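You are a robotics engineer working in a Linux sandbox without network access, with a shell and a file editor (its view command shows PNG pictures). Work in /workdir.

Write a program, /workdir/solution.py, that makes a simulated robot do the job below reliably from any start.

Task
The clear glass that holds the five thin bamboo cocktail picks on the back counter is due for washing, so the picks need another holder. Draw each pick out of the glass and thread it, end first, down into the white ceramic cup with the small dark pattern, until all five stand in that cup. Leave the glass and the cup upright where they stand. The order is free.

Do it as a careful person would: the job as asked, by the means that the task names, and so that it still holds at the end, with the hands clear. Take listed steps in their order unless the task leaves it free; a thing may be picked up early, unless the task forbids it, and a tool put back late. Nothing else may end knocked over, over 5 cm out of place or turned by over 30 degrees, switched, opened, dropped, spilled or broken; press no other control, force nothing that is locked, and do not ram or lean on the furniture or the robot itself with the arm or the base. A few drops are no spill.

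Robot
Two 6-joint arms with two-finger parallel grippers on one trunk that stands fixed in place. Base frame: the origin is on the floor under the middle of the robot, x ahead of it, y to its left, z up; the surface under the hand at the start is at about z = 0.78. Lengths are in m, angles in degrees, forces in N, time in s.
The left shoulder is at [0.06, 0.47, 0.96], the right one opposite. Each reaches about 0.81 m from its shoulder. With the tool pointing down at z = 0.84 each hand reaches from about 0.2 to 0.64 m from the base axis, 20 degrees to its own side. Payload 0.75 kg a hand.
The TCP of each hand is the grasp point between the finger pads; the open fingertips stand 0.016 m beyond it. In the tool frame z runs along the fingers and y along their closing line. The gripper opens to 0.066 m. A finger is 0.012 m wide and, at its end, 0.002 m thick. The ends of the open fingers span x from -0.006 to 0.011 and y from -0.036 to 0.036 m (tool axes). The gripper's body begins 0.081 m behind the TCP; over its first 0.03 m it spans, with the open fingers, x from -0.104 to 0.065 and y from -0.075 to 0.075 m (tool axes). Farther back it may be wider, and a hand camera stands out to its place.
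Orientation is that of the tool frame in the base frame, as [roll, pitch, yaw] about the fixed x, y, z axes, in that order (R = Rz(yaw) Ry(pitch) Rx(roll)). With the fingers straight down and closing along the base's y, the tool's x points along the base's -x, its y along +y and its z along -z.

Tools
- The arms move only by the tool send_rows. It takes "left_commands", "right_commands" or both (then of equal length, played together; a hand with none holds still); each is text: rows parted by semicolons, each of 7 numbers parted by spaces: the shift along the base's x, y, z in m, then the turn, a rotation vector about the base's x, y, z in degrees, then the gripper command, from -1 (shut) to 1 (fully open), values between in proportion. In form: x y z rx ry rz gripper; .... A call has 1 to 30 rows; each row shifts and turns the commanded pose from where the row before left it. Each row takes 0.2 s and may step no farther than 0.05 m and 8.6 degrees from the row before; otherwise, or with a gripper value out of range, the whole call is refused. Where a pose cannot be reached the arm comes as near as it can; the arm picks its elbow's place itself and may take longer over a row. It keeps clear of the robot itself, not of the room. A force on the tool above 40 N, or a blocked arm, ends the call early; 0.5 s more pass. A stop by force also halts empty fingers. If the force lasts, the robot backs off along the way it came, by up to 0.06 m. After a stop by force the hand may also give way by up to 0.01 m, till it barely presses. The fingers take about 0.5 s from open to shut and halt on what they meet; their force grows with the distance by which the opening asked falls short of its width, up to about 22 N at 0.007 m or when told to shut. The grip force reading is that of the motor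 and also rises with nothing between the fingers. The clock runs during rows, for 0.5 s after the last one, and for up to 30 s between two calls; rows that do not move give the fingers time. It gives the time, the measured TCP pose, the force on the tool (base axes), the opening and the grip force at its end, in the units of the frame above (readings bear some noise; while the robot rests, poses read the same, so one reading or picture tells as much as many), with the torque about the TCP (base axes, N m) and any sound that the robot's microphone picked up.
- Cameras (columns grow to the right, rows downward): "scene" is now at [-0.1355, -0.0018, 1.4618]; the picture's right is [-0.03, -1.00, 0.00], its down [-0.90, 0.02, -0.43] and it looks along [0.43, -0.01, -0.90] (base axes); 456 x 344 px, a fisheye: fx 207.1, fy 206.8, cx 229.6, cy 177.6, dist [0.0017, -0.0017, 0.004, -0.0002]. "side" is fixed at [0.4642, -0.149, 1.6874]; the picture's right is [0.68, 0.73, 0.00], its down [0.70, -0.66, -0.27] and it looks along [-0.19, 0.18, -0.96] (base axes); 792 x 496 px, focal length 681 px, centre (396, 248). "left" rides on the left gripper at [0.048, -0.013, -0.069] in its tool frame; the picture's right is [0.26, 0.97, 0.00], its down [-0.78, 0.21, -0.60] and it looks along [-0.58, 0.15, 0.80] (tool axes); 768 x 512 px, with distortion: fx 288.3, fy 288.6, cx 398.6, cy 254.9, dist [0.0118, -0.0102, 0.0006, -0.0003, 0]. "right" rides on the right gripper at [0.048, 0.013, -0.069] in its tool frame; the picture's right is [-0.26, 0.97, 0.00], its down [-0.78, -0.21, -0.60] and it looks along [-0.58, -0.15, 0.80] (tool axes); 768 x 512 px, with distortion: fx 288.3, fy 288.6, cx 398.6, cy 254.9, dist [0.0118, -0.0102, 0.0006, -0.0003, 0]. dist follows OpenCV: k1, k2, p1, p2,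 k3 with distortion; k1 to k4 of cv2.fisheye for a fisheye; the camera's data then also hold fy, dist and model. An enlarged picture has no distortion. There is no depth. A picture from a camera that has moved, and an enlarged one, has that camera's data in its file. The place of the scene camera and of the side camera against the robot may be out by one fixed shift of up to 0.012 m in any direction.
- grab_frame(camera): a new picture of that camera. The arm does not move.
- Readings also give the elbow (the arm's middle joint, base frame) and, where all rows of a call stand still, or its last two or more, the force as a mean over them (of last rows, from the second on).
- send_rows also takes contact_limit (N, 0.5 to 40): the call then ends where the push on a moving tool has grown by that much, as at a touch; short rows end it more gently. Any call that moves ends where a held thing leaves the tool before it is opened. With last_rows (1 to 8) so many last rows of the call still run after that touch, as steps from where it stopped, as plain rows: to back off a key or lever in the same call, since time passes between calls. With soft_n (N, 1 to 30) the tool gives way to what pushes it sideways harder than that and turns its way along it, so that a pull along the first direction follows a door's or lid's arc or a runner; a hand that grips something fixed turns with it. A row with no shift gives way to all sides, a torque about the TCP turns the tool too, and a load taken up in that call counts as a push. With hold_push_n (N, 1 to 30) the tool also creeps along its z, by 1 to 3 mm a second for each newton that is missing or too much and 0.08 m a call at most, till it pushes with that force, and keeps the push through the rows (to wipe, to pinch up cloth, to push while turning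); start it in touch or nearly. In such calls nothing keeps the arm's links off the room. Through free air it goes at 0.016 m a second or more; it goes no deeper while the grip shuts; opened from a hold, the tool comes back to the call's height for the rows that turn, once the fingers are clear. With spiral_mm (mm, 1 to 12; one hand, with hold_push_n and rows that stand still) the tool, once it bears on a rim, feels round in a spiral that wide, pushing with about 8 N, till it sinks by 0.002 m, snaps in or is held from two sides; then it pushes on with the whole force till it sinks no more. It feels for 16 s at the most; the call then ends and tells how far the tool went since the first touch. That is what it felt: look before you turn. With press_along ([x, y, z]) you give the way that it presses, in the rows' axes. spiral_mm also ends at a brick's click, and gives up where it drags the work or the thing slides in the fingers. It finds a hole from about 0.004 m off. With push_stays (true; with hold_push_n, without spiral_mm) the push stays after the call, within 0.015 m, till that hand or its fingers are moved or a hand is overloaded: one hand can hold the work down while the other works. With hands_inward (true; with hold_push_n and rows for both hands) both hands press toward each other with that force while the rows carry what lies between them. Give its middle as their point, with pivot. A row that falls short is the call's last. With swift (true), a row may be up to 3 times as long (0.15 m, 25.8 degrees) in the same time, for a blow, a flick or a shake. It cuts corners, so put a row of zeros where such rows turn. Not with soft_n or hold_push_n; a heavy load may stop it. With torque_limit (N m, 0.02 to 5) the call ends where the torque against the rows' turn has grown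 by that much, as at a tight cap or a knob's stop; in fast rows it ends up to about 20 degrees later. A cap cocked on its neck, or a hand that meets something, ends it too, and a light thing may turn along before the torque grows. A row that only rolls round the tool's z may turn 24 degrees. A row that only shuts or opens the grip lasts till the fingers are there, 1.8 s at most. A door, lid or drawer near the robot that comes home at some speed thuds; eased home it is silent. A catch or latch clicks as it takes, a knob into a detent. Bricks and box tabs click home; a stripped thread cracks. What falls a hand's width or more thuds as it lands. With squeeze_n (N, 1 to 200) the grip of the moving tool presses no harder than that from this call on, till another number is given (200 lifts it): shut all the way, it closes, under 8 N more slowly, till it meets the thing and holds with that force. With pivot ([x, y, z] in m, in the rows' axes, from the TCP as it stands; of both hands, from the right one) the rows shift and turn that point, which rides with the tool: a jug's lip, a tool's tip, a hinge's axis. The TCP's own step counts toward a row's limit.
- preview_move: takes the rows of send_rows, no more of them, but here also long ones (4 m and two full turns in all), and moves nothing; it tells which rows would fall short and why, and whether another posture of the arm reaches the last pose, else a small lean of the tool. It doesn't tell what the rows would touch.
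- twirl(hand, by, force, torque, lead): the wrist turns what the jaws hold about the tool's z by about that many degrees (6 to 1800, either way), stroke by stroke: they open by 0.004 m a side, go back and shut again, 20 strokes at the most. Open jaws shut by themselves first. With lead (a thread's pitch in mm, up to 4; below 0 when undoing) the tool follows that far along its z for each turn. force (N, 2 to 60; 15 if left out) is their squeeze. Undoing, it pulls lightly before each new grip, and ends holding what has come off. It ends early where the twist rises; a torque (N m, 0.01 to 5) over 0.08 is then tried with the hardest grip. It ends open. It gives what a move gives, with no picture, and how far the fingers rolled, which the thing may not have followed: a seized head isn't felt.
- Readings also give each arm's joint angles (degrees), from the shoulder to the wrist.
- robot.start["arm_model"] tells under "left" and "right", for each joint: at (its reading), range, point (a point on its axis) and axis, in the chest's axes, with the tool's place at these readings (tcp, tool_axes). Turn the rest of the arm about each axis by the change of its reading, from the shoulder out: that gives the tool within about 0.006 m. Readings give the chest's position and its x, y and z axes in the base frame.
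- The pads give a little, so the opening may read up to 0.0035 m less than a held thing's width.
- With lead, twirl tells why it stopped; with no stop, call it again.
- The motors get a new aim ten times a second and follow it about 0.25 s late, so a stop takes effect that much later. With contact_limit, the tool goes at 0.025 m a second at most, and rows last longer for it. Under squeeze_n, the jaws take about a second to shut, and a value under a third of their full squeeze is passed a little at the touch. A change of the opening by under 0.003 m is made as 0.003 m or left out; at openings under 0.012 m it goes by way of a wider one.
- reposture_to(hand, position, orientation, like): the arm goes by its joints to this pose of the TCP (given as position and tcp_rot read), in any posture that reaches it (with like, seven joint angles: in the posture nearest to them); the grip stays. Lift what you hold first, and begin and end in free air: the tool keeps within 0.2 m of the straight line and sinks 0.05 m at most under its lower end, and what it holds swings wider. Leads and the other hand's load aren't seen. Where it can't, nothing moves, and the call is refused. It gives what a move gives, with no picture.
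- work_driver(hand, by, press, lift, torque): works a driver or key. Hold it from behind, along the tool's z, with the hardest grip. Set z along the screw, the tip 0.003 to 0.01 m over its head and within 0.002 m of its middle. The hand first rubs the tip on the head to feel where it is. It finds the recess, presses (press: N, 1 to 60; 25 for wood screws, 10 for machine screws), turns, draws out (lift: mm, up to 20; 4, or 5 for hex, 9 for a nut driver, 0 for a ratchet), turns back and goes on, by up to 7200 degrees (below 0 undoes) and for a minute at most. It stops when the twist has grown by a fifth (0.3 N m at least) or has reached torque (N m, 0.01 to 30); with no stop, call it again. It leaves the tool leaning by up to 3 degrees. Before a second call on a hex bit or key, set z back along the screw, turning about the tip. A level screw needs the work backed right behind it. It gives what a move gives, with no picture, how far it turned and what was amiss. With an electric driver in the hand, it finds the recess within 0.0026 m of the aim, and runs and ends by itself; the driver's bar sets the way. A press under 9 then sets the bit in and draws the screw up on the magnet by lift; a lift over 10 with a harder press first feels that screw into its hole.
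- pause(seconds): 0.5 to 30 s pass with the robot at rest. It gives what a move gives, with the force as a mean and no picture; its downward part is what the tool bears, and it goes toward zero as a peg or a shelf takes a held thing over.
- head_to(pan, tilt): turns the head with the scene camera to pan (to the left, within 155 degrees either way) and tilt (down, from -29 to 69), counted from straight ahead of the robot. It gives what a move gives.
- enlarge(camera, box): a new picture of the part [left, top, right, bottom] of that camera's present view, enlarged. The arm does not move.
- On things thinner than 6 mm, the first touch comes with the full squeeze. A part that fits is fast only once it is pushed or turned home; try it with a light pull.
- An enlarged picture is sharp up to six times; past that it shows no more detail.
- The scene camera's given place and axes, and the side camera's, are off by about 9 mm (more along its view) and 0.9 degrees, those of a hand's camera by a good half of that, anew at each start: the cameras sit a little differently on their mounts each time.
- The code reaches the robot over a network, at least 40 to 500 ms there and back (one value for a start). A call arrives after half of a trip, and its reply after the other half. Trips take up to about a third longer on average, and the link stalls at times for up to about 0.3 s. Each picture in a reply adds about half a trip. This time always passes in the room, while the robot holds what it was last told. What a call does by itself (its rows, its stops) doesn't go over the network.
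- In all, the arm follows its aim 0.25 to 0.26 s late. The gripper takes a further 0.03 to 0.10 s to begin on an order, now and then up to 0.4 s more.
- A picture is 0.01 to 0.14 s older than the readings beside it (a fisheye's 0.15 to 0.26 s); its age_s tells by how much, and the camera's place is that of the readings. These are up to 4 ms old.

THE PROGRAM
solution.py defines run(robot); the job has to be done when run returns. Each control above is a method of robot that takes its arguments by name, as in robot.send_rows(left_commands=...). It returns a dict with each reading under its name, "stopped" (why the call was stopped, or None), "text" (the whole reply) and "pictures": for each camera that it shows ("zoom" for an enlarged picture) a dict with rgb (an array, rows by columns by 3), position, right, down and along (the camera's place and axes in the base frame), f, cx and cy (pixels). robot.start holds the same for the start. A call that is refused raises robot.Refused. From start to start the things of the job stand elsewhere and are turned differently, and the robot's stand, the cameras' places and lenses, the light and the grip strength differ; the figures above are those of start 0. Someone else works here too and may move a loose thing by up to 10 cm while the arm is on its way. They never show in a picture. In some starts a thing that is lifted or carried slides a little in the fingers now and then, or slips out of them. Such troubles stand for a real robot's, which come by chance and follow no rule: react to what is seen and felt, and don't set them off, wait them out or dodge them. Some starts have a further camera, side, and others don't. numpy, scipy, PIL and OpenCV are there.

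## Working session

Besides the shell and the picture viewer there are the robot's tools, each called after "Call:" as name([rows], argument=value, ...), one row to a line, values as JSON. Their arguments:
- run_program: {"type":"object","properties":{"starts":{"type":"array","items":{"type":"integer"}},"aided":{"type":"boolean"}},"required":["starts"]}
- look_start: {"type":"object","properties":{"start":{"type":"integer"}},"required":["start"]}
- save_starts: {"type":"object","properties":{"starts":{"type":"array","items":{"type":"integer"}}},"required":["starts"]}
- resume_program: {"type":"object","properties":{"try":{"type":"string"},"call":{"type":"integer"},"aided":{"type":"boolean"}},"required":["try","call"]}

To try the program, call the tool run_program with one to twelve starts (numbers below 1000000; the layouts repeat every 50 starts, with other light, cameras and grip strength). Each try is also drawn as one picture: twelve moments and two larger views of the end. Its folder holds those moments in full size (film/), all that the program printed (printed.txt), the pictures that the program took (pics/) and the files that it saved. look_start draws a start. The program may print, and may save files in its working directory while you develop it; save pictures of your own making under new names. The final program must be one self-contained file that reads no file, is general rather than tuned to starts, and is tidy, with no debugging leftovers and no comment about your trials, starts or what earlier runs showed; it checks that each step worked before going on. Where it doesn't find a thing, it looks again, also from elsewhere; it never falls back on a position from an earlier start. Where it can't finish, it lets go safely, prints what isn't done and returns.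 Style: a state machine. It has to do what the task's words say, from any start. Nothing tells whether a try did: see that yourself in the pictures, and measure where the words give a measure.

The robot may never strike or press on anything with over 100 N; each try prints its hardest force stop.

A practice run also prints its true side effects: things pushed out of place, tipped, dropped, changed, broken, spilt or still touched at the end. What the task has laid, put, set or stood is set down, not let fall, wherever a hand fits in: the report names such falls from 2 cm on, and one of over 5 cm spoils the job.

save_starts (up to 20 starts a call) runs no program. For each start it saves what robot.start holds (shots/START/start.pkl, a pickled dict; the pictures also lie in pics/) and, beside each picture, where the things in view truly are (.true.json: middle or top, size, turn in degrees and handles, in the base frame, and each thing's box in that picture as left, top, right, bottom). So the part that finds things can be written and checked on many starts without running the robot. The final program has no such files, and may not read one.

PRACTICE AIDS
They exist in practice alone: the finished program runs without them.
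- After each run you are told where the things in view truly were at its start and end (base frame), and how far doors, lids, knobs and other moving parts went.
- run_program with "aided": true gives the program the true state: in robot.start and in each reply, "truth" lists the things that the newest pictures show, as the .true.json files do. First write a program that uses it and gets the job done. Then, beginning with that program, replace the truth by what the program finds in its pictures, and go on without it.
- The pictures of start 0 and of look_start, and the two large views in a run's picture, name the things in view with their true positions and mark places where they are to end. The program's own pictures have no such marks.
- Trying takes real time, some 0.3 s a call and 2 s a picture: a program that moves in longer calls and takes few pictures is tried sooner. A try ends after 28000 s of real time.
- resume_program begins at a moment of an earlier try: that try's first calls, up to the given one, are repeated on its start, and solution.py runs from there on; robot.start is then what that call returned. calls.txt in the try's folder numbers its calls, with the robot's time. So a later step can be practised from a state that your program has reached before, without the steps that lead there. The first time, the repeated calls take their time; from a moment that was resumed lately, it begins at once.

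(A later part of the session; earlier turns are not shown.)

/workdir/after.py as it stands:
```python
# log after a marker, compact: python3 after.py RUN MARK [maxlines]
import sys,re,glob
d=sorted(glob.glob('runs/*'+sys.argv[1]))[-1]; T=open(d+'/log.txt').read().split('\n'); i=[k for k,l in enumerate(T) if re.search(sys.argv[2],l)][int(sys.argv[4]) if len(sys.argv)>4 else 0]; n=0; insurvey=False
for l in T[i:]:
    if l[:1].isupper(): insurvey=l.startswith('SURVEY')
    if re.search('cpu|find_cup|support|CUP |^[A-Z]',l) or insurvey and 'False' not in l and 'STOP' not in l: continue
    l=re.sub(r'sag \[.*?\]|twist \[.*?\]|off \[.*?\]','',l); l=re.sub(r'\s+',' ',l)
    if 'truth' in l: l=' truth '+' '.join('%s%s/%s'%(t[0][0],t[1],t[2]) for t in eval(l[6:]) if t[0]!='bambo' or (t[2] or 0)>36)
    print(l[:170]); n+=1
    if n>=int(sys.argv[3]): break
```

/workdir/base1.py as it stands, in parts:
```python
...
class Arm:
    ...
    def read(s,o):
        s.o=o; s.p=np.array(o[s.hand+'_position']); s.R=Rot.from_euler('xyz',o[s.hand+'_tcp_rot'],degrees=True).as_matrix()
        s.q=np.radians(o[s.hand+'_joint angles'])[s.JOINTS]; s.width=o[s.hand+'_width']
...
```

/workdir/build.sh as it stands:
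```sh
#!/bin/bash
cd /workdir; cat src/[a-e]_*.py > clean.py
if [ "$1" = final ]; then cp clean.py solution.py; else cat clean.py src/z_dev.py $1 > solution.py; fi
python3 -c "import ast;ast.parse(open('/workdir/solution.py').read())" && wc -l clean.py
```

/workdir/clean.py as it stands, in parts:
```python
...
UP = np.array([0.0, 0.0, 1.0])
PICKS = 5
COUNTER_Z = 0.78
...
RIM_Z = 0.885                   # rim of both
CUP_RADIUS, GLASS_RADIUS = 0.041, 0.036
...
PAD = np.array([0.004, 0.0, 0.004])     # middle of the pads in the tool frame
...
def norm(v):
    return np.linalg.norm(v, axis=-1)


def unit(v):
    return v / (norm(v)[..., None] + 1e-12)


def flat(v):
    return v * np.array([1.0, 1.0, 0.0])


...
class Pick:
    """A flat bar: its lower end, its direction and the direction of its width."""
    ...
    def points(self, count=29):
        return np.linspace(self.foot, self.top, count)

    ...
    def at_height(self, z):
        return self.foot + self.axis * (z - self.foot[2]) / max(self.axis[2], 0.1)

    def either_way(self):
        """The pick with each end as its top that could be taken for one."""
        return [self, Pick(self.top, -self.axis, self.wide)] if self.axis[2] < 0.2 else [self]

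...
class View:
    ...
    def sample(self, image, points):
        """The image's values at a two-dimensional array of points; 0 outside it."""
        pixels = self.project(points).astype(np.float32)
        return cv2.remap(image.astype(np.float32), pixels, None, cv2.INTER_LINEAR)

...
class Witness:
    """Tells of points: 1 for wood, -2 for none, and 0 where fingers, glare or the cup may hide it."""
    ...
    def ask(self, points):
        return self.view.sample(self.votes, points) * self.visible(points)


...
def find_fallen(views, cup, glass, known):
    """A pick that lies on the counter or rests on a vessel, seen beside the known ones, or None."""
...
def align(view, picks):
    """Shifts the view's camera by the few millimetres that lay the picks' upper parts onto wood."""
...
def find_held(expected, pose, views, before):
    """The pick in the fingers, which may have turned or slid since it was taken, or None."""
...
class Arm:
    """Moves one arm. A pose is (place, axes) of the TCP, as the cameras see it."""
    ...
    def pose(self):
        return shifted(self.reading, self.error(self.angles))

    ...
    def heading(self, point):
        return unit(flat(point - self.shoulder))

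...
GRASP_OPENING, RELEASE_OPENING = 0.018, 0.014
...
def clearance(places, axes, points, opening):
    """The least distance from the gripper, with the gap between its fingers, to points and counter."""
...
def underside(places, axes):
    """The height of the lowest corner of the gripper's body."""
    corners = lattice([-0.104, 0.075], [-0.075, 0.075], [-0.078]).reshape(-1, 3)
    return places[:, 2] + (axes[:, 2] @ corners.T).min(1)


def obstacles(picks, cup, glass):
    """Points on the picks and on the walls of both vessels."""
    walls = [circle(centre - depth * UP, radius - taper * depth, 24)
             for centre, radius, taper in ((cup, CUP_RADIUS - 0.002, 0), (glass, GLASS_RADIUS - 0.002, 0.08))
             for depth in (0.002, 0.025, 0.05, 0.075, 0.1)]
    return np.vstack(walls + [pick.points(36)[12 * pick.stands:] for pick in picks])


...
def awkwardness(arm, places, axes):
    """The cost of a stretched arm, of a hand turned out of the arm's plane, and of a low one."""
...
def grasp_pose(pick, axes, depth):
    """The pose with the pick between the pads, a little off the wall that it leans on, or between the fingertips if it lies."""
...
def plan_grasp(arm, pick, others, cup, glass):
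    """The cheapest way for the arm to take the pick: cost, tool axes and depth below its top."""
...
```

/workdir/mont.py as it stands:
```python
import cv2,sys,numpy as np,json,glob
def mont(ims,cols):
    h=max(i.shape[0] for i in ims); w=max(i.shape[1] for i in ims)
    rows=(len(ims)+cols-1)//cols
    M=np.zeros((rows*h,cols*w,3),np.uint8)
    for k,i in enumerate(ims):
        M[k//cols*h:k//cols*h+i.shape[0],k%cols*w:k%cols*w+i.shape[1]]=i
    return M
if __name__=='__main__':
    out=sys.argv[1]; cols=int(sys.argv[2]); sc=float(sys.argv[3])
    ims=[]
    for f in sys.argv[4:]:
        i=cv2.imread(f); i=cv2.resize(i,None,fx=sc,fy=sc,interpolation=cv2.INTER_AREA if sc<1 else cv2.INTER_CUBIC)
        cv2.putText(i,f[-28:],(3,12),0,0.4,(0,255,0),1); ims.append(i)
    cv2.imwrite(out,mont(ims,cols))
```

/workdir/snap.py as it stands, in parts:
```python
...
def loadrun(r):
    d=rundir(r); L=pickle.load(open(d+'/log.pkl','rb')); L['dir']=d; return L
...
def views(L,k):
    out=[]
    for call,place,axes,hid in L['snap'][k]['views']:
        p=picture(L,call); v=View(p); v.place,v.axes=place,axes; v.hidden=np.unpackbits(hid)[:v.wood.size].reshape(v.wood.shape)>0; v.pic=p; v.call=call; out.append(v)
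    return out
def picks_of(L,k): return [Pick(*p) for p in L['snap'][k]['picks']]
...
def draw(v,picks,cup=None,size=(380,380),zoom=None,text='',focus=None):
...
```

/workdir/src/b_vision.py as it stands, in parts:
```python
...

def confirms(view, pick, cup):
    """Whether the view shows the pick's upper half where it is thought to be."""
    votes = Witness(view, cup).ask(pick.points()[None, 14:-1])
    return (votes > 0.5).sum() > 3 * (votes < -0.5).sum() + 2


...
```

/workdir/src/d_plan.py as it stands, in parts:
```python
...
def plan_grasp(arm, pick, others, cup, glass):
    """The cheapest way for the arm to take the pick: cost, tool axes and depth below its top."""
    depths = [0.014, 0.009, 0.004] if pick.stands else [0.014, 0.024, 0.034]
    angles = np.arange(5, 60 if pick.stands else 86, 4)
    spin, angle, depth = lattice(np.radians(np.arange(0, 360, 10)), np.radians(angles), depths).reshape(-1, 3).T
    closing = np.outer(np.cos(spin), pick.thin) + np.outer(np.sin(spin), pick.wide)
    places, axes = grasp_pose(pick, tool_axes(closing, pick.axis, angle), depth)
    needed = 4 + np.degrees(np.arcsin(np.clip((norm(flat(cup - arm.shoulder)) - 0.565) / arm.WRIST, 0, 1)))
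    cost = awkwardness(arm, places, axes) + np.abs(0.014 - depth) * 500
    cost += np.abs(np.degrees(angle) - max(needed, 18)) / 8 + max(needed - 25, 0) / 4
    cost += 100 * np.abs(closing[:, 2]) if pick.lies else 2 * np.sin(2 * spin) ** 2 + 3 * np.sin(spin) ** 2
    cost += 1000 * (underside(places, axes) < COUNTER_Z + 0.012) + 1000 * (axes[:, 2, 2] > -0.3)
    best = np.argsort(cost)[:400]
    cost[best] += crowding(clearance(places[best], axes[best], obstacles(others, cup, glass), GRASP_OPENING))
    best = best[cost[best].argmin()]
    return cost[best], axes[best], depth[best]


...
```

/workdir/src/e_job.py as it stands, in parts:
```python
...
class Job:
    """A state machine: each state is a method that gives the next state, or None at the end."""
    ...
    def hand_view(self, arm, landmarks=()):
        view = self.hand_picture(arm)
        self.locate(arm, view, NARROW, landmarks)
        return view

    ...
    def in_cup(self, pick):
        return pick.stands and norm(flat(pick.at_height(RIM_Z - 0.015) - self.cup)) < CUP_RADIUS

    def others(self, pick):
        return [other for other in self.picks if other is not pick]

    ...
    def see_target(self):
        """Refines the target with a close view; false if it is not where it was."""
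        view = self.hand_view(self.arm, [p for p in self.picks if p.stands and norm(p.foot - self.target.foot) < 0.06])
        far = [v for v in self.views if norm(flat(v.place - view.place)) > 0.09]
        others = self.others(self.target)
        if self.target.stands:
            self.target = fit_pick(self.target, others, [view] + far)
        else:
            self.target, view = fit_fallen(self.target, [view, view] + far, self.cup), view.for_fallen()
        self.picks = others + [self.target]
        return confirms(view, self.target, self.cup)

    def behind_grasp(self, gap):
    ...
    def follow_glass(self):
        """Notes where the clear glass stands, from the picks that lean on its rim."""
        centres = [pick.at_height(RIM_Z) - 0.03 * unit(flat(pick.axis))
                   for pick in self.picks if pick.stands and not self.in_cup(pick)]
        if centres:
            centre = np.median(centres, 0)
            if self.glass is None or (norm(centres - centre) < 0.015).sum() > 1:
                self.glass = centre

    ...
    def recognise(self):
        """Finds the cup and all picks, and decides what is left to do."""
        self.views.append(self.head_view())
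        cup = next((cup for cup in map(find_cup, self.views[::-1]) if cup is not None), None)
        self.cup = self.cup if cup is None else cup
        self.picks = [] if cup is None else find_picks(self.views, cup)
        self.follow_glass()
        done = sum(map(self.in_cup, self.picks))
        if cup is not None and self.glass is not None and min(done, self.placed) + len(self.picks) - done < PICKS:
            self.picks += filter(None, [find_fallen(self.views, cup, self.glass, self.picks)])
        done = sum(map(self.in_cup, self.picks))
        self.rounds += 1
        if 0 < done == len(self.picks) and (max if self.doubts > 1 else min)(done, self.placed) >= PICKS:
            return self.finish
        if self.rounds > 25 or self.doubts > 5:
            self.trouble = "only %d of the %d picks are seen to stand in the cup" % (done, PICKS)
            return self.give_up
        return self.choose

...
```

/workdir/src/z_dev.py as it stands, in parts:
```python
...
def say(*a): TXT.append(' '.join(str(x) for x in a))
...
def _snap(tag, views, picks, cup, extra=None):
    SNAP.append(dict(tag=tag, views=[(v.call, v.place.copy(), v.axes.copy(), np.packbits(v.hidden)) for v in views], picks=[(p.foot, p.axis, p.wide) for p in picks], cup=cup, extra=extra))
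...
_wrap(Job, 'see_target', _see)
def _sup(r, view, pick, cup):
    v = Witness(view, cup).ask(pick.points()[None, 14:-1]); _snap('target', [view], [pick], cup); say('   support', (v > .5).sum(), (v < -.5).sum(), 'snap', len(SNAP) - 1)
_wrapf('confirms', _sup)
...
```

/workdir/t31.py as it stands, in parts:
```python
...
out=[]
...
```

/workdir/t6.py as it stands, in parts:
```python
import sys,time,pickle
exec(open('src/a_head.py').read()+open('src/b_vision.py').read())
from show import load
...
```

View /workdir/v/a.png

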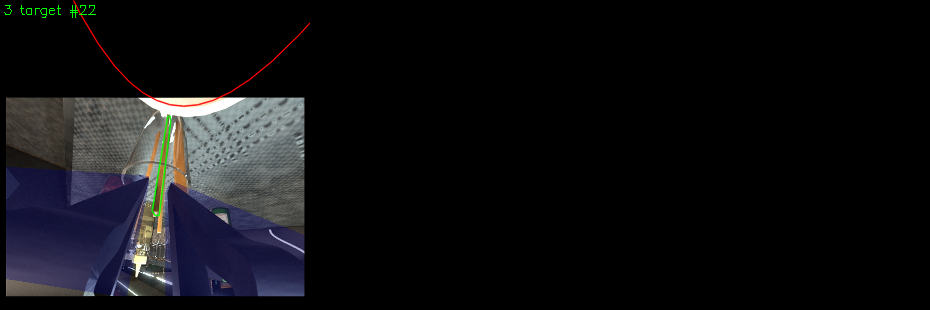

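```bash
cd /workdir && cat > t32.py <<'E'
import sys,re
from snap import *
class R: pass
for run,k in (('017_start14',4),('017_start23',5),('017_start24',4),('017_start55',6),('017_start51',5),('015_start14',22),('015_start24',26),('015_start26',26)):
    L=loadrun(run); rb=R(); rb.start=L['start']; P=picks_of(L,k); cup=L['snap'][k]['cup']
    g=np.array(re.search(r'glass \[(.*?)\] snap %d\n'%k,open(L['dir']+'/log.txt').read())[1].split(),float)/1000
    f=[p for p in P if not p.stands][0]; others=[p for p in P if p is not f]; out=[]
    for e in f.either_way():
        for h in('left','right'):
            arm=Arm(rb,h); c,ax,dp=plan_grasp(arm,e,others,cup,g); pl,ax=grasp_pose(e,ax,dp)
            out.append((c,'%s cost %.0f inhand %.0f depth %.3f awk %.0f yaw %.0f clear %.1f closing_z %.2f under %.0f'%(h,c,np.degrees(np.arccos(-ax[:,2]@e.axis)),dp,awkwardness(arm,pl[None],ax[None])[0],np.degrees(np.arccos(ax[:,1]@np.cross(UP,arm.heading(pl)))),1000*clearance(pl[None],ax[None],obstacles(others,cup,g),GRASP_OPENING)[0],ax[2,1],1000*(underside(pl[None],ax[None])[0]-COUNTER_Z))))
    print(run,*[o[1] for o in sorted(out)[:2]],sep='\n   ')
E
python3 t32.py; python3 after.py 017_start55 'chose.*tilt 90' 22 | cut -c1-160
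```

```text
017_start14
   left cost 83 inhand 81 depth 0.014 awk 11 yaw 140 clear 13.0 closing_z 0.64 under 18
   right cost 143 inhand 69 depth 0.014 awk 10 yaw 86 clear -20.8 closing_z 0.34 under 19
017_start23
   left cost 83 inhand 85 depth 0.014 awk 11 yaw 139 clear 12.9 closing_z -0.64 under 18
   right cost 96 inhand 85 depth 0.034 awk 10 yaw 71 clear 12.9 closing_z -0.64 under 18
017_start24
   left cost 83 inhand 81 depth 0.014 awk 11 yaw 139 clear 12.8 closing_z 0.64 under 18
   left cost 114 inhand 85 depth 0.014 awk 8 yaw 41 clear -4.9 closing_z -0.64 under 15
017_start55
   right cost 43 inhand 61 depth 0.014 awk 9 yaw 87 clear 0.9 closing_z -0.17 under 18
   right cost 98 inhand 61 depth 0.014 awk 10 yaw 80 clear -13.9 closing_z 0.17 under 18
017_start51
   left cost 11 inhand 45 depth 0.014 awk 2 yaw 66 clear 5.5 closing_z 0.00 under 173
   right cost 46 inhand 13 depth 0.014 awk 8 yaw 72 clear -5.8 closing_z 0.66 under 82
015_start14
   right cost 32 inhand 85 depth 0.034 awk 10 yaw 78 clear 4.4 closing_z -0.00 under 86
   right cost 119 inhand 85 depth 0.024 awk 9 yaw 93 clear -22.0 closing_z 0.00 under 86
015_start24
   left cost 52 inhand 85 depth 0.014 awk 9 yaw 47 clear 9.0 closing_z 0.34 under 55
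   right cost 83 inhand 85 depth 0.014 awk 11 yaw 139 clear 12.6 closing_z 0.64 under 18
015_start26
   right cost 15 inhand 57 depth 0.014 awk 10 yaw 131 clear 16.6 closing_z 0.00 under 22
   left cost 32 inhand 61 depth 0.014 awk 10 yaw 106 clear 13.0 closing_z 0.17 under 18
 chose right top[474 -62 782] tilt 90 az -35 depth 0.014 inhand 57 misalign 90 yaw 79 clear 1.6
 #45 t93 right move True [0.536, -0.138, 1.03] lean 31 err [-0.6 1.3 -8.1] [-1.3 0. -1. ] w 0.0182
 #46 t95 right move True [0.531, -0.141, 0.96] lean 31 err [-2.9 -0.8 -8.5] [-1.1 0.7 -0.6] w 0.0182
 #47 locate right True [0.32] innov 6.8/0.3
 target True top[475 -61 782] tilt 90 az -34 miss [ 4.8 2.6 188.6]
 #48 t100 right move True [0.482, -0.066, 0.81] lean 33 err [-4. -1.2 -4.7] [-0.4 0. 0.2] w 0.0182
 #49 locate right True [0.15] innov 1.1/0.1
 target True top[475 -61 782] tilt 90 az -34 miss [ 1.2 3.4 14. ]
 #50 t103 right move True [0.482, -0.066, 0.81] lean 33 err [-1.5 0.6 2.3] [-0. -0.4 -0.1] w 0.0182
 #51 locate right True [0.17] innov 0.5/0.0
 target True top[475 -61 782] tilt 90 az -34 miss [-2.2 0.3 21.3]
 #52 touched [471.5 -55.6 795.5] tip z 784.1623215179264 [1.0, -1.8, 5.6] time: 107.5 
 #53 grip 0.0 -> 0.0058 33.2
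 #54 t114 right move True [0.471, -0.055, 1.076] lean 36 err [ 3.6 6. -12.2] [-0.9 1.8 0.7] w 0.0058
 goal top[438 74 932] tilt 6 az 50 foot [ 9.6 11.5] lean 51 clear 14.0
 #55 t118 right move True [0.431, 0.067, 1.081] lean 51 err [ 4. 8.2 -4.7] [-0.8 0.6 0.2] w 0.0058
 #56 locate right True [0.6] innov 2.4/0.3
 held [4.1 0. 0.3] [ 3. -0. 2.] snap 10
 goal top[438 74 932] tilt 6 az 50 foot [ 9.6 11.5] lean 52 clear 15.0
 #58 t124 right move True [0.429, 0.065, 0.946] lean 52 err [3.7 7.4 9.4] [ 0.6 -0.4 0.4] w 0.0058
 #59 t126 right move True [0.428, 0.064, 0.931] lean 52 err [1.5 2.9 4.1] [0.4 0. 0.3] w 0.0058
 release top[440 77 936] tilt 6 az 48 foot [ 11.1 15.4 797.1]
```

```bash
cd /workdir && ./build.sh >/dev/null && cat > t33.py <<'E'
import sys
from snap import *
from multiprocessing import Pool
def one(run):
    L=loadrun(run); out=[]
    for k,s in enumerate(L['snap']):
        if s['tag']!='held': continue
        V=views(L,k); P=picks_of(L,k); pose=s['extra']
        hand=L['rec'][V[0].call-1][1]['camera']; w=[x[2] for x in L['rec'][:V[0].call] if x[0]=='send_rows'][-1][hand+'_width']
        r=find_held(P[0],pose,V[:2],V[2])
        if r is None: 
            if w>0.001: out.append((run,k,w,None))
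            continue
        h=(pose[0]+pose[1]@PAD-r.foot)@r.axis; pts=r.foot+(h-np.arange(0.02,0.05,0.002))[:,None]*r.axis
        v=V[0]; vis=v.sample(~v.hidden,pts[None])[0]>0.5; wood=v.sample(v.wood>0,pts[None])[0]
        out.append((run,k,w,int(vis.sum()),round(float(wood[vis].mean()),2) if vis.any() else -1,round(float(wood.mean()),2)))
    return out
if __name__=='__main__':
    runs=[d.split('/')[-1] for d in sorted(glob.glob('runs/01[014567]*'))+sorted(glob.glob('runs/009*'))]; n=0
    for o in Pool(2).map(one,runs):
        for x in o:
            n+=1
            if x[2]<=0.001 or x[3] is None or x[5]<0.8: print(*x)
    print(n)
E
python3 t33.py
```

```text
011_start19 4 0.0004 15 1.0 1.0
011_start23 21 0.0 15 1.0 1.0
014_start14 8 0.0 15 0.0 0.0
014_start24 15 0.0 12 0.13 0.1
015_start23 16 0.0 15 0.0 0.0
015_start25 22 0.0 15 0.0 0.0
017_start51 4 0.0 15 0.44 0.44
246
```

```bash
cd /workdir && python3 - <<'E'
from snap import *
ims=[]
for run,k in(('014_start14',8),('011_start23',21),('011_start19',4)):
    L=loadrun(run); V=views(L,k); P=picks_of(L,k)
    for v in V[:2]: ims.append(draw(v,P,None,(300,300),text='%s %d'%(run,k)))
cv2.imwrite('v/a.png',mont([ims[i] for i in(0,2,4,1,3,5)],3))
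E
python3 after.py 014_start14 'snap 7$' 9 | cut -c1-130;  python3 after.py 011_start23 'snap 20$' 6 | cut -c1-130
```

```text
 target True top[408 -60 916] tilt 23 az 115 miss [-2.4 -1.5 -2. ]
 #49 grip 0.0 -> 0.0 13.0
 #50 t94 right move True [0.393, -0.039, 1.063] lean 26 err [ 1.7 2.9 -1.9] [-0.1 0. -0.6] w 0.0
 goal top[332 3 932] tilt 6 az -140 foot [-11.5 -9.6] lean 23 clear 13.1
 #51 t96 right move True [0.33, 0.002, 1.071] lean 23 err [-0. -1.5 -1.9] [-0.2 0.1 -0.4] w 0.0
 #52 locate right True [0.54] innov 3.9/0.2
 held [ 5.7 -1.5 -0.8] [1.7 0.2 0.5] snap 8
 goal top[332 3 932] tilt 6 az -140 foot [-11.5 -9.6] lean 25 clear 14.1
 #54 t101 right move True [0.333, 0.006, 0.935] lean 25 err [-1.2 -1.8 3.2] [0.3 0.1 0.6] w 0.0
 target True top[515 -2 914] tilt 26 az 35 miss [-1.2 -1. -3.2]
 #129 grip 0.0 -> 0.0 30.1
 #130 t221 left move True [0.534, 0.029, 1.066] lean 37 err [ 1.9 -0.9 -10.1] [0.6 0.9 0.2] w 0.0
 goal top[515 119 932] tilt 6 az 90 foot [ 0. 15.] lean 38 clear 11.6
 #131 t222 left move True [0.517, 0.122, 1.079] lean 38 err [ 0.6 -0. 3.4] [-0.2 -0. -0.1] w 0.0
 #132 locate left True [0.63] innov 2.0/0.1
```

View /workdir/v/a.png

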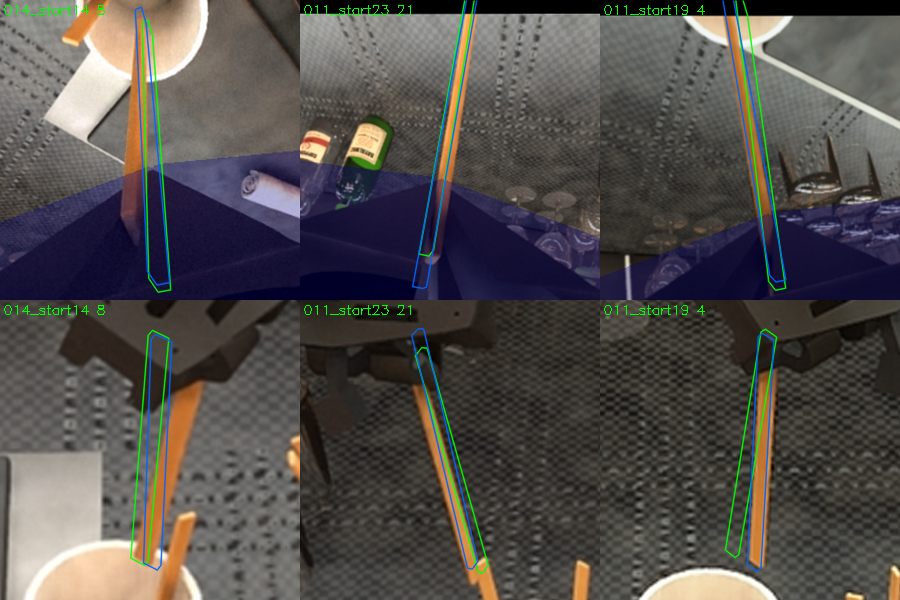

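```bash
cd /workdir && grep -h 'grip 0.0 ->' runs/0{09,10,11,14,15,16,17}*/log.txt | awk '{print $5}' | sort | uniq -c | awk '{printf "%s:%s ",$2,$1}'; echo; grep -B1 -A1 'grip 0.0 -> 0.0 \|grip 0.0 -> 0.000\|grip 0.0 -> 0.001[0-6]' runs/0{09,10,11,14,15,16,17}*/log.txt | grep -v 'DROPPED\|^--\|grip 0.03' | grep -A2 -B1 'DRAW' | cut -c6-170 | sed 's/err.* w/ w/' | head -30; python3 - <<'E'
from snap import *
ims=[]
for run,ks in(('014_start14',(6,7)),('011_start23',(19,20)),('011_start19',(2,3))):
    L=loadrun(run)
    for k in ks:
        V=views(L,k); P=picks_of(L,k); ims.append(draw(V[0],P,None,(300,300),text='%s %d'%(run,k),focus=P[0].points()[12:]))
cv2.imwrite('v/a.png',mont([ims[i] for i in(0,2,4,1,3,5)],3))
E
```

```text
0.0:22 0.0004:1 0.0016:5 0.0017:4 0.0018:34 0.0019:27 0.002:23 0.0021:21 0.0022:26 0.0023:3 0.0024:9 0.0025:18 0.0026:21 0.0027:14 0.0029:1 0.0058:5 0.0059:4 0.006:5 0.0061:6 0.0062:1 0.0063:2 0.0064:1 0.0065:9 0.0133:1 
011_start16/log.txt-DRAW
011_start16/log.txt:   #79 grip 0.0 -> 0.0016 32.3
011_start16/log.txt-   #80 t139 right move True [0.48, -0.022, 1.078] lean 34  w 0.0016
011_start16/log.txt-DRAW
011_start16/log.txt:   #131 grip 0.0 -> 0.0016 33.1
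011_start16/log.txt-   #132 t228 right move True [0.493, -0.041, 1.077] lean 34  w 0.0016
011_start17/log.txt-DRAW
011_start17/log.txt:   #102 grip 0.0 -> 0.0016 33.4
011_start17/log.txt-   #103 t178 left move True [0.434, -0.05, 1.074] lean 39  w 0.0016
011_start17/log.txt-DRAW
011_start17/log.txt:   #130 grip 0.0 -> 0.0016 32.9
011_start17/log.txt-   #131 t227 left move True [0.427, -0.068, 1.076] lean 41  w 0.0016
011_start19/log.txt-DRAW
011_start19/log.txt:   #23 grip 0.0 -> 0.0004 25.5
011_start19/log.txt-   #24 t44 right move True [0.463, -0.087, 1.078] lean 25  w 0.0004
011_start19/log.txt-DRAW
011_start19/log.txt:   #49 grip 0.0 -> 0.0016 24.7
011_start19/log.txt-   #50 t87 right move True [0.487, -0.091, 1.075] lean 24  w 0.0016
011_start23/log.txt-DRAW
011_start23/log.txt:   #129 grip 0.0 -> 0.0 30.1
011_start23/log.txt-   #130 t221 left move True [0.534, 0.029, 1.066] lean 37  w 0.0
014_start14/log.txt-DRAW
014_start14/log.txt:   #49 grip 0.0 -> 0.0 13.0
014_start14/log.txt-   #50 t94 right move True [0.393, -0.039, 1.063] lean 26  w 0.0

015_start24/log.txt:   #111 grip 0.0 -> 0.0 22.7
015_start24/log.txt-DRAW
015_start24/log.txt:   #196 grip 0.0 -> 0.0 22.9
015_start24/log.txt-   #197 t351 left move True [0.294, -0.097, 1.076] lean 35  w 0.0
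```

View /workdir/v/a.png

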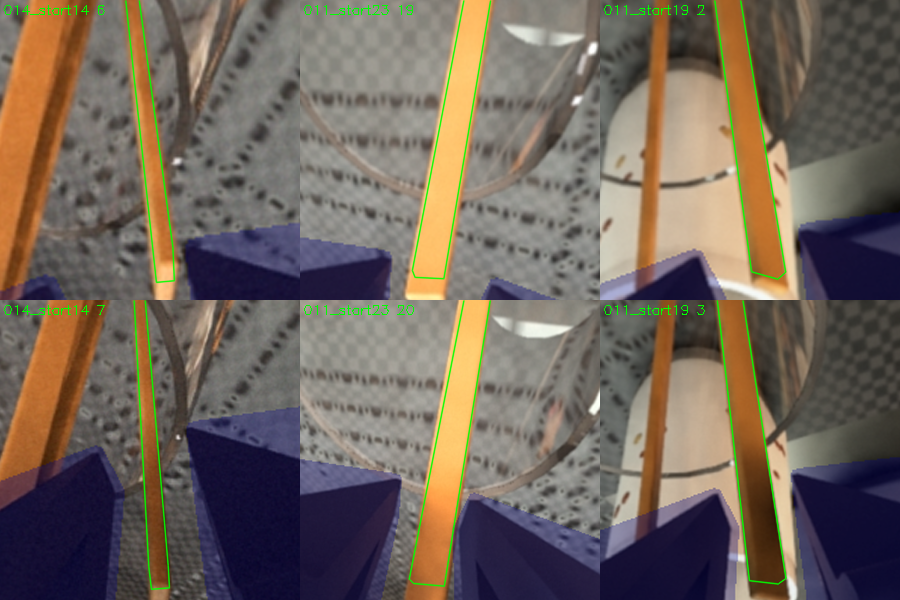

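```bash
cd /workdir && cat > ed.py <<'E'
def edit(p,*pairs):
    s=open(p).read()
    for a,b in pairs:
        assert s.count(a)==1,(p,a,s.count(a))
        s=s.replace(a,b)
    open(p,'w').write(s)
E
python3 - <<'E'
from ed import edit
edit('src/d_plan.py',("cost += 100 * np.abs(closing[:, 2])","cost += 300 * np.abs(closing[:, 2])"))
edit('src/e_job.py',("        if 0 < done == len(self.picks) and (max if self.doubts > 1 else min)(done, self.placed) >= PICKS:","        if PICKS <= done == len(self.picks) and (self.placed >= PICKS or self.doubts > 1):"))
E
cat > src/z_moved.py <<'E'
# the belief is shifted, as if someone had moved the glass or the cup the other way
_did = set()
def _way(s, size): 
    a = np.random.default_rng(int(abs(s.robot.start['left_position'][0] * 1e4)) + s.placed).uniform(0, 6.28); return size * np.array([np.cos(a), np.sin(a), 0])
def _shift(p, d): return Pick(p.foot + d, p.axis, p.wide)
_app0 = Job.approach
def _app1(s):
    if s.placed in (0, 1) and s.placed not in _did:
        _did.add(s.placed); d = _way(s, (0.06, 0.015)[s.placed]); say('  MOVED glass', d * 1000)
        others = [p if s.in_cup(p) else _shift(p, d) for p in s.others(s.target)]; s.target = _shift(s.target, d); s.picks = others + [s.target]; s.glass = s.glass + d
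        for v in s.views: v.place = v.place + d
    return _app0(s)
_app1.__name__ = 'approach'; Job.approach = _app1
_carry0 = Job.carry
def _carry1(s):
    if s.placed in (2, 3) and s.placed not in _did:
        _did.add(s.placed); d = _way(s, (0.09, 0.04)[s.placed - 2]); say('  MOVED cup', d * 1000)
        s.picks = [_shift(p, d) if s.in_cup(p) else p for p in s.picks]; s.cup = s.cup + d
    return _carry0(s)
_carry1.__name__ = 'carry'; Job.carry = _carry1
E
./build.sh src/z_moved.py
```

```text
1145 clean.py
```

Call:
run_program(starts=[54,57,66,77], aided=true)

```text
start 54: the program ran to its end; ended at 390 s after 194 calls; force stops 0; side effects: none; picture: runs/018_start54/film.png
truly, at the start (base frame, m): bamboo pick middle [0.399, 0.01, 0.858], turned 116.0 degrees; patterned cup middle [0.446, 0.092, 0.832], turned -112.0 degrees; bamboo pick middle [0.421, 0.01, 0.858], turned 65.0 degrees; bamboo pick middle [0.435, -0.007, 0.858], turned 13.0 degrees; bamboo pick middle [0.43, -0.029, 0.858], turned -38.0 degrees; bamboo pick middle [0.41, -0.039, 0.858], turned -90.0 degrees; water glass middle [0.41, -0.013, 0.833], turned -90.0 degrees; garnish jar middle [0.41, -0.218, 0.842], turned 60.0 degrees; garnish jar middle [0.42, -0.345, 0.837], turned 80.0 degrees; syrup squeeze bottle middle [0.55, -0.282, 0.897], turned -90.0 degrees; garnish jar middle [0.43, -0.424, 0.835], turned -90.0 degrees
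truly, at the end (base frame, m): bamboo pick middle [0.426, 0.111, 0.857], turned 135.0 degrees; patterned cup middle [0.446, 0.092, 0.832], turned -112.0 degrees; bamboo pick middle [0.466, 0.074, 0.857], turned 137.0 degrees; bamboo pick middle [0.421, 0.099, 0.855], turned 44.0 degrees; bamboo pick middle [0.421, 0.089, 0.855], turned -42.0 degrees; bamboo pick middle [0.459, 0.118, 0.856], turned -42.0 degrees; garnish jar middle [0.42, -0.345, 0.837], turned 80.0 degrees; garnish jar middle [0.43, -0.424, 0.835], turned -90.0 degrees; garnish jar middle [0.41, -0.218, 0.842], turned 60.0 degrees; garnish jar middle [0.422, -0.516, 0.83], turned 120.0 degrees; rolled towel middle [0.41, 0.5, 0.814], turned -76.0 degrees; chopping board middle [0.42, 0.42, 0.786], turned -89.0 degrees; syrup squeeze bottle middle [0.55, -0.282, 0.897], turned -90.0 degrees; garnish jar middle [0.61, -0.424, 0.88], turned 160.0 degrees; garnish jar middle [0.41, -0.634, 0.822], turned 140.0 degrees; garnish jar middle [0.62, -0.547, 0.882], turned 180.0 degrees
All 5 picks stand in the cup.
t=390 calls 194 set rec cho app sur rec * cho app sur rec * * * * cho sur rec fin

start 57: the program ran to its end; ended at 386 s after 185 calls; force stops 0; side effects: none; picture: runs/018_start57/film.png
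truly, at the start (base frame, m): bamboo pick middle [0.449, -0.09, 0.858], turned 116.0 degrees; patterned cup middle [0.482, -0.001, 0.832], turned 86.0 degrees; bamboo pick middle [0.471, -0.09, 0.858], turned 65.0 degrees; bamboo pick middle [0.485, -0.107, 0.858], turned 13.0 degrees; bamboo pick middle [0.48, -0.129, 0.858], turned -38.0 degrees; bamboo pick middle [0.46, -0.139, 0.858], turned -90.0 degrees; water glass middle [0.46, -0.113, 0.833], turned -90.0 degrees; garnish jar middle [0.46, -0.318, 0.842], turned 60.0 degrees; garnish jar middle [0.47, -0.445, 0.837], turned 80.0 degrees; chopping board middle [0.47, 0.32, 0.786], turned -89.0 degrees; syrup squeeze bottle middle [0.6, -0.382, 0.897], turned -90.0 degrees
truly, at the end (base frame, m): bamboo pick middle [0.467, 0.022, 0.856], turned 132.0 degrees; patterned cup middle [0.482, -0.001, 0.832], turned 86.0 degrees; bamboo pick middle [0.497, -0.027, 0.856], turned 29.0 degrees; bamboo pick middle [0.482, -0.031, 0.857], turned 7.0 degrees; bamboo pick middle [0.455, -0.009, 0.856], turned -34.0 degrees; bamboo pick middle [0.463, -0.021, 0.857], turned -132.0 degrees; garnish jar middle [0.46, -0.318, 0.842], turned 60.0 degrees; garnish jar middle [0.47, -0.445, 0.837], turned 80.0 degrees; rolled towel middle [0.46, 0.4, 0.814], turned -76.0 degrees; garnish jar middle [0.48, -0.524, 0.835], turned -90.0 degrees; chopping board middle [0.47, 0.32, 0.786], turned -89.0 degrees; syrup squeeze bottle middle [0.6, -0.382, 0.897], turned -90.0 degrees; water glass middle [0.46, -0.113, 0.833], turned -90.0 degrees; garnish jar middle [0.472, -0.616, 0.83], turned 120.0 degrees; garnish jar middle [0.66, -0.524, 0.88], turned 160.0 degrees
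All 5 picks stand in the cup.
t=386 calls 185 set rec cho app sur rec * cho app sur rec * * * * fin

start 66: the program ran to its end; ended at 291 s after 171 calls; force stops 0; side effects: none; picture: runs/018_start66/film.png
truly, at the start (base frame, m): bamboo pick middle [0.449, 0.01, 0.858], turned 116.0 degrees; patterned cup middle [0.397, 0.096, 0.832], turned 101.0 degrees; bamboo pick middle [0.471, 0.01, 0.858], turned 65.0 degrees; bamboo pick middle [0.485, -0.007, 0.858], turned 13.0 degrees; bamboo pick middle [0.48, -0.029, 0.858], turned -38.0 degrees; bamboo pick middle [0.46, -0.039, 0.858], turned -90.0 degrees; garnish jar middle [0.46, -0.218, 0.842], turned 60.0 degrees; water glass middle [0.46, -0.013, 0.833], turned -90.0 degrees; garnish jar middle [0.47, -0.345, 0.837], turned 80.0 degrees; syrup squeeze bottle middle [0.6, -0.282, 0.897], turned -90.0 degrees; garnish jar middle [0.48, -0.424, 0.835], turned -90.0 degrees
truly, at the end (base frame, m): bamboo pick middle [0.417, 0.078, 0.856], turned 130.0 degrees; patterned cup middle [0.397, 0.096, 0.832], turned 101.0 degrees; bamboo pick middle [0.392, 0.091, 0.847], turned 53.0 degrees; bamboo pick middle [0.397, 0.07, 0.856], turned 63.0 degrees; bamboo pick middle [0.373, 0.08, 0.856], turned -48.0 degrees; bamboo pick middle [0.375, 0.113, 0.857], turned -47.0 degrees; garnish jar middle [0.47, -0.345, 0.837], turned 80.0 degrees; garnish jar middle [0.48, -0.424, 0.835], turned -90.0 degrees; garnish jar middle [0.46, -0.218, 0.842], turned 60.0 degrees; garnish jar middle [0.472, -0.516, 0.83], turned 120.0 degrees; rolled towel middle [0.46, 0.5, 0.814], turned -76.0 degrees; chopping board middle [0.47, 0.42, 0.786], turned -89.0 degrees; syrup squeeze bottle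 middle [0.6, -0.282, 0.897], turned -90.0 degrees; garnish jar middle [0.66, -0.424, 0.88], turned 160.0 degrees; garnish jar middle [0.46, -0.634, 0.822], turned 140.0 degrees
All 5 picks stand in the cup.
t=291 calls 171 set rec * cho app sur rec * * * * fin

start 77: the program ran to its end; ended at 359 s after 198 calls; force stops 0; side effects: none; picture: runs/018_start77/film.png
truly, at the start (base frame, m): bamboo pick middle [0.399, -0.09, 0.858], turned 116.0 degrees; patterned cup middle [0.406, 0.012, 0.832], turned 1.0 degrees; bamboo pick middle [0.421, -0.09, 0.858], turned 65.0 degrees; bamboo pick middle [0.435, -0.107, 0.858], turned 13.0 degrees; bamboo pick middle [0.43, -0.129, 0.858], turned -38.0 degrees; bamboo pick middle [0.41, -0.139, 0.858], turned -90.0 degrees; water glass middle [0.41, -0.113, 0.833], turned -90.0 degrees; garnish jar middle [0.41, -0.318, 0.842], turned 60.0 degrees; garnish jar middle [0.42, -0.445, 0.837], turned 80.0 degrees; chopping board middle [0.42, 0.32, 0.786], turned -89.0 degrees; syrup squeeze bottle middle [0.55, -0.382, 0.897], turned -90.0 degrees
truly, at the end (base frame, m): bamboo pick middle [0.387, 0.03, 0.856], turned 128.0 degrees; patterned cup middle [0.406, 0.012, 0.832], turned 1.0 degrees; bamboo pick middle [0.432, 0.002, 0.856], turned 57.0 degrees; bamboo pick middle [0.412, -0.015, 0.857], turned 33.0 degrees; bamboo pick middle [0.379, 0.009, 0.856], turned -115.0 degrees; bamboo pick middle [0.388, -0.007, 0.857], turned -122.0 degrees; garnish jar middle [0.41, -0.318, 0.842], turned 60.0 degrees; garnish jar middle [0.42, -0.445, 0.837], turned 80.0 degrees; rolled towel middle [0.41, 0.4, 0.814], turned -76.0 degrees; syrup squeeze bottle middle [0.55, -0.382,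 0.897], turned -90.0 degrees; garnish jar middle [0.43, -0.524, 0.835], turned -90.0 degrees; chopping board middle [0.42, 0.32, 0.786], turned -89.0 degrees; water glass middle [0.411, -0.113, 0.833], turned -90.0 degrees; garnish jar middle [0.422, -0.616, 0.83], turned 120.0 degrees; garnish jar middle [0.61, -0.524, 0.88], turned 160.0 degrees; rocks glass middle [0.64, 0.385, 0.824], turned -90.0 degrees
All 5 picks stand in the cup.
t=359 calls 198 set rec cho app sur rec * cho app dra car sur rec * * * * fin
```

```bash
cd /workdir && python3 dig.py 018; python3 after.py 018_start77 MOVED 17 1 | cut -c1-140; echo; python3 after.py 018_start66 MOVED 12 0 | cut -c1-140; grep -h -A8 'MOVED cup' runs/018*/log.txt | grep 'MOVED\|find_cup' | tr -s ' \n' ' '; echo; grep -A7 'cup \[' runs/018_start54/log.txt | tail -17 | cut -c1-120
```

```text
018_start54 unloc 0/56 innov<9.8 looks 13 bad 2 held 2,2,2,2,1,0,2 relz 4,5,6,5,6 r<18 | moved g0 c0 gtilt<8 tilts [10, 10, 10, 16, 17] n=555555445
018_start57 unloc 0/53 innov<9.3 looks 14 bad 2 held 2,0,4,0,2,0,4 relz 6,6,4,6,8 r<20 | moved g0 c0 gtilt<8 tilts [8, 9, 9, 10, 11] n=55555555
018_start66 unloc 0/48 innov<9.4 looks 12 bad 1 held 25,0,3,3,0,3,0,1 relz 7,5,9,2,4 r<18 | moved g0 c0 gtilt<8 tilts [10, 11, 11, 11, 34] n=5555555
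018_start77 unloc 0/58 innov<8.1 looks 18 bad 1 held 1,2,9,0,5,0,4 relz 7,155,5,3,4,3 r<19 | moved g1 c0 gtilt<8 tilts [9, 10, 10, 11, 11] n=55555555
 MOVED glass [ -8.1 -12.6 0. ]
 #61 t115 right move True [0.429, -0.103, 1.03] lean 11 err [-5.2 5.2 -6.8] [0. 0.1 0. ] w 0.0182
 #62 t117 right move True [0.429, -0.103, 0.957] lean 11 err [-4.1 0.2 -4.5] [-0.6 0.4 0.4] w 0.0182
 #63 locate right True [0.43] innov 8.1/0.1
 target True top[ 433 -100 927] tilt 7 az 68 miss [ 0.7 2.9 34.3]
 #64 t119 right move True [0.436, -0.099, 0.918] lean 11 err [-1.6 0.3 -3.4] [-0.2 0.6 0.2] w 0.0182
 #65 locate right True [0.4] innov 1.0/0.1
 target True top[432 -99 927] tilt 5 az 78 miss [-1.7 0. -3.6]
 #66 grip 0.0 -> 0.0 4.6
 #67 t125 right move True [0.434, -0.109, 1.068] lean 10 err [2.7 1. 3.5] [ 0.4 -0.7 -0.3] w 0.0
 goal top[446 -12 932] tilt 6 az -40 foot [11.5 -9.6] lean 16 clear 12.3
 #68 t127 right move True [0.441, -0.022, 1.068] lean 21 err [-1.7 0.8 -1.9] [-0.4 0.1 -0.3] w 0.0
 #69 locate right True [0.48] innov 6.8/0.1
 held None None snap 11
 release top[ 432 -23 1082] tilt 8 az -83 foot [ 7.4 -10.9 943.1]
 #71 grip 0.014 -> 0.014 0.1
 cup [422.5 7.5 885. ] glass [ 428.6 -120.8 885. ] snap 12

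 MOVED glass [ 9.9 -59.2 0. ]
 #16 t32 left move True [0.443, -0.038, 1.03] lean 33 err [ -2.5 -2.2 -10.4] [ 0.4 0.6 -0.3] w 0.0181
 #17 t34 left move True [0.444, -0.039, 0.956] lean 24 err [ 0.3 0.8 -4. ] [0.5 0.3 0. ] w 0.0181
 #18 locate left True [0.44] innov 4.7/0.2
 target True top[451 -49 927] tilt 7 az 124 miss [-1.9 4. 37.6]
 #19 t36 left move True [0.454, -0.052, 0.918] lean 26 err [ 0.1 0.7 -1.6] [ 0.2 -0.1 -0.2] w 0.0181
 #20 locate left True [0.24] innov 0.4/0.2
 target True top[452 -49 927] tilt 7 az 123 miss [-0.8 -0.3 -1.2]
 #21 grip 0.0 -> 0.0021 17.9
 #22 t42 left move True [0.443, -0.039, 1.071] lean 37 err [ 2. -2.4 -3.4] [ 0.3 0.4 -0.1] w 0.0021
 goal top[413 67 932] tilt 6 az -50 foot [ 9.6 -11.5] lean 13 clear 20.9
 #23 t44 left move True [0.418, 0.061, 1.075] lean 13 err [ 1.7 -2.8 5. ] [-0.9 -0.6 0.7] w 0.0021
 MOVED cup [ 55.1 -71.1 0. ] find_cup [468.8 91.2] MOVED cup [37.4 14.2 0. ] find_cup [468.8 92.5] MOVED cup [17.5 88.3 0. ] find_cup [487.5 -11.3] MOVED cup [-39.1 -8.4 0. ] find_cup [487.5 -11.3] MOVED cup [-58.2 68.6 0. ] find_cup [392.5 91.2] MOVED cup [ 26. -30.4 0. ] find_cup [393.8 91.2] MOVED cup [ 88.4 -16.8 0. ] find_cup [422.5 7.5] MOVED cup [40. 1.7 0. ] find_cup [422.5 6.2] 
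     CUP  top[492 128 926] tilt 10 az 48
     CUP  top[498  64 926] tilt 10 az -53
     CUP  top[426  95 921] tilt 18 az -177
     CUP  top[440 120 922] tilt 17 az 117
   truth [('bambo', [426, 111, 857], 10), ('patte', [446, 92, 832], 0), ('bambo', [466, 74, 857], 10), ('bambo', [421, 9
   cpu 4.8
CHOOSE
--
   find_cup [468.8  92.5]
  cup [468.8  92.5 885. ] glass [432.6 -13.7 885. ] snap 28
     CUP  top[491 127 926] tilt 10 az 49
     CUP  top[498  64 926] tilt 9 az -53
     CUP  top[438 116 926] tilt 10 az -176
     CUP  top[433 109 925] tilt 12 az 180
     CUP  top[427  92 923] tilt 16 az -158
   truth [('bambo', [426, 111, 857], 10), ('patte', [446, 92, 832], 0), ('bambo', [466, 74, 857], 10), ('bambo', [421, 9
   cpu 4.5
```

```bash
cd /workdir && cat > t34.py <<'E'
import sys,re
from snap import *
from multiprocessing import Pool
def one(run):
    L=loadrun(run); ks=[k for k,s in enumerate(L['snap']) if s['tag']=='survey']; k=ks[-1]; V=views(L,k); P=picks_of(L,k); cup=L['snap'][k]['cup']; out=[]
    g=np.array(re.search(r'glass \[(.*?)\] snap %d\n'%k,open(L['dir']+'/log.txt').read())[1].split(),float)/1000
    for i in range(len(P)):
        f=find_fallen(V,cup,g,P[:i]+P[i+1:])
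        out.append('-' if f is None else 'in' if f.stands and norm(flat(f.at_height(RIM_Z-0.015)-cup))<CUP_RADIUS else 'GHOST tilt %.0f'%np.degrees(np.arccos(f.axis[2])))
    return run,out
if __name__=='__main__':
    for r,o in Pool(2).map(one,[d[5:] for d in sorted(glob.glob('runs/01[68]*'))]): print(r,*o)
E
time python3 t34.py
cat > t35.py <<'E'
import sys
from snap import *
rs=[]
for d in sorted(glob.glob('runs/01[168]_*')):
    run=d[5:]; L=loadrun(run)
    for k,s in enumerate(L['snap']):
        if s['tag']=='target' and L['snap'][k-1]['tag']=='survey':
            T=picks_of(L,k)[0]; S=picks_of(L,k-1); cup=s['cup']
            P=[p for p in S if p.stands and norm(flat(p.foot-cup))>0.045]; v=views(L,k)[0]
            moved=''
            if run.startswith('018'):
                import re
                t=open(L['dir']+'/log.txt').read(); seg=t[t.index('snap %d\n'%(k-1)):t.index('snap %d\n'%k)]; m=re.search(r'MOVED glass \[(.*?)\]',seg)
                if m: dd=np.array(m[1].split(),float)/1000; P=[Pick(p.foot+dd,p.axis,p.wide) for p in P]; moved='MOVED'
            elif len(P): align(v,P)
            w=Witness(v,cup).ask(np.array([p.points()[14:-1] for p in P])); a,b=(w>.5).sum(),(w<-.5).sum(); rs.append(b/max(a+b,1))
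            if moved or rs[-1]>0.15: print(run,k,len(P),a,b,moved)
print(len(rs),np.percentile(rs,[50,90]))
E
python3 t35.py
```

```text
016_start24 - in - in -
016_start25 in in in in -
016_start26 in GHOST tilt 26 in in in
016_start27 in in in in -
016_start28 in in - in -
016_start29 in in in in in
016_start50 in - in - -
016_start51 in in - - -
016_start52 in in in in in
016_start53 - in - - -
016_start64 in in in in in
016_start76 in in in - in
018_start54 in in - - -
018_start57 in - - - -
018_start66 in - - - in
018_start77 in in in in -
018_start54 1 5 15 9 MOVED
018_start54 7 4 21 3 MOVED
018_start57 1 5 1 20 MOVED
018_start57 8 4 24 30 MOVED
018_start66 1 5 22 17 MOVED
018_start66 6 4 33 11 MOVED
018_start77 1 5 4 17 MOVED
018_start77 9 4 21 30 MOVED
145 [0. 0.]
real	0m54.169s
user	1m39.224s
sys	0m2.792s
```

```bash
cd /workdir && python3 - <<'E'
from ed import edit
edit('src/b_vision.py',('''def confirms(view, pick, cup):
    """Whether the view shows the pick's upper half where it is thought to be."""
    votes = Witness(view, cup).ask(pick.points()[None, 14:-1])
''','''def confirms(view, picks, cup):
    """Whether the view shows the picks' upper halves where they are thought to be."""
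    votes = Witness(view, cup).ask(np.array([pick.points()[14:-1] for pick in picks]))
'''))
edit('src/e_job.py',('''        """Refines the target with a close view; false if it is not where it was."""
        view = self.hand_view(self.arm, [p for p in self.picks if p.stands and norm(p.foot - self.target.foot) < 0.06])
''','''        """Refines the target with a close view; false if it or its neighbours are not where they were."""
        bunch = self.in_glass() if self.target.stands else []
        view = self.hand_view(self.arm, bunch)
'''),
("        return confirms(view, self.target, self.cup)\n","        return all(confirms(view, picks, self.cup) for picks in ([self.target], bunch) if picks)\n"),
('''    def others(self, pick):''','''    def in_glass(self):
        return [pick for pick in self.picks if pick.stands and not self.in_cup(pick)]

    def others(self, pick):'''),
('''        centres = [pick.at_height(RIM_Z) - 0.03 * unit(flat(pick.axis))
                   for pick in self.picks if pick.stands and not self.in_cup(pick)]
''','''        centres = [pick.at_height(RIM_Z) - 0.03 * unit(flat(pick.axis)) for pick in self.in_glass()]
'''))
edit('src/z_dev.py',('''def _sup(r, view, pick, cup):
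    v = Witness(view, cup).ask(pick.points()[None, 14:-1]); _snap('target', [view], [pick], cup);''','''def _sup(r, view, picks, cup):
    v = Witness(view, cup).ask(np.array([p.points()[14:-1] for p in picks])); _snap('target', [view], picks, cup);'''))
E
./build.sh; cp -r src src_v4
```

```text
1148 clean.py
```

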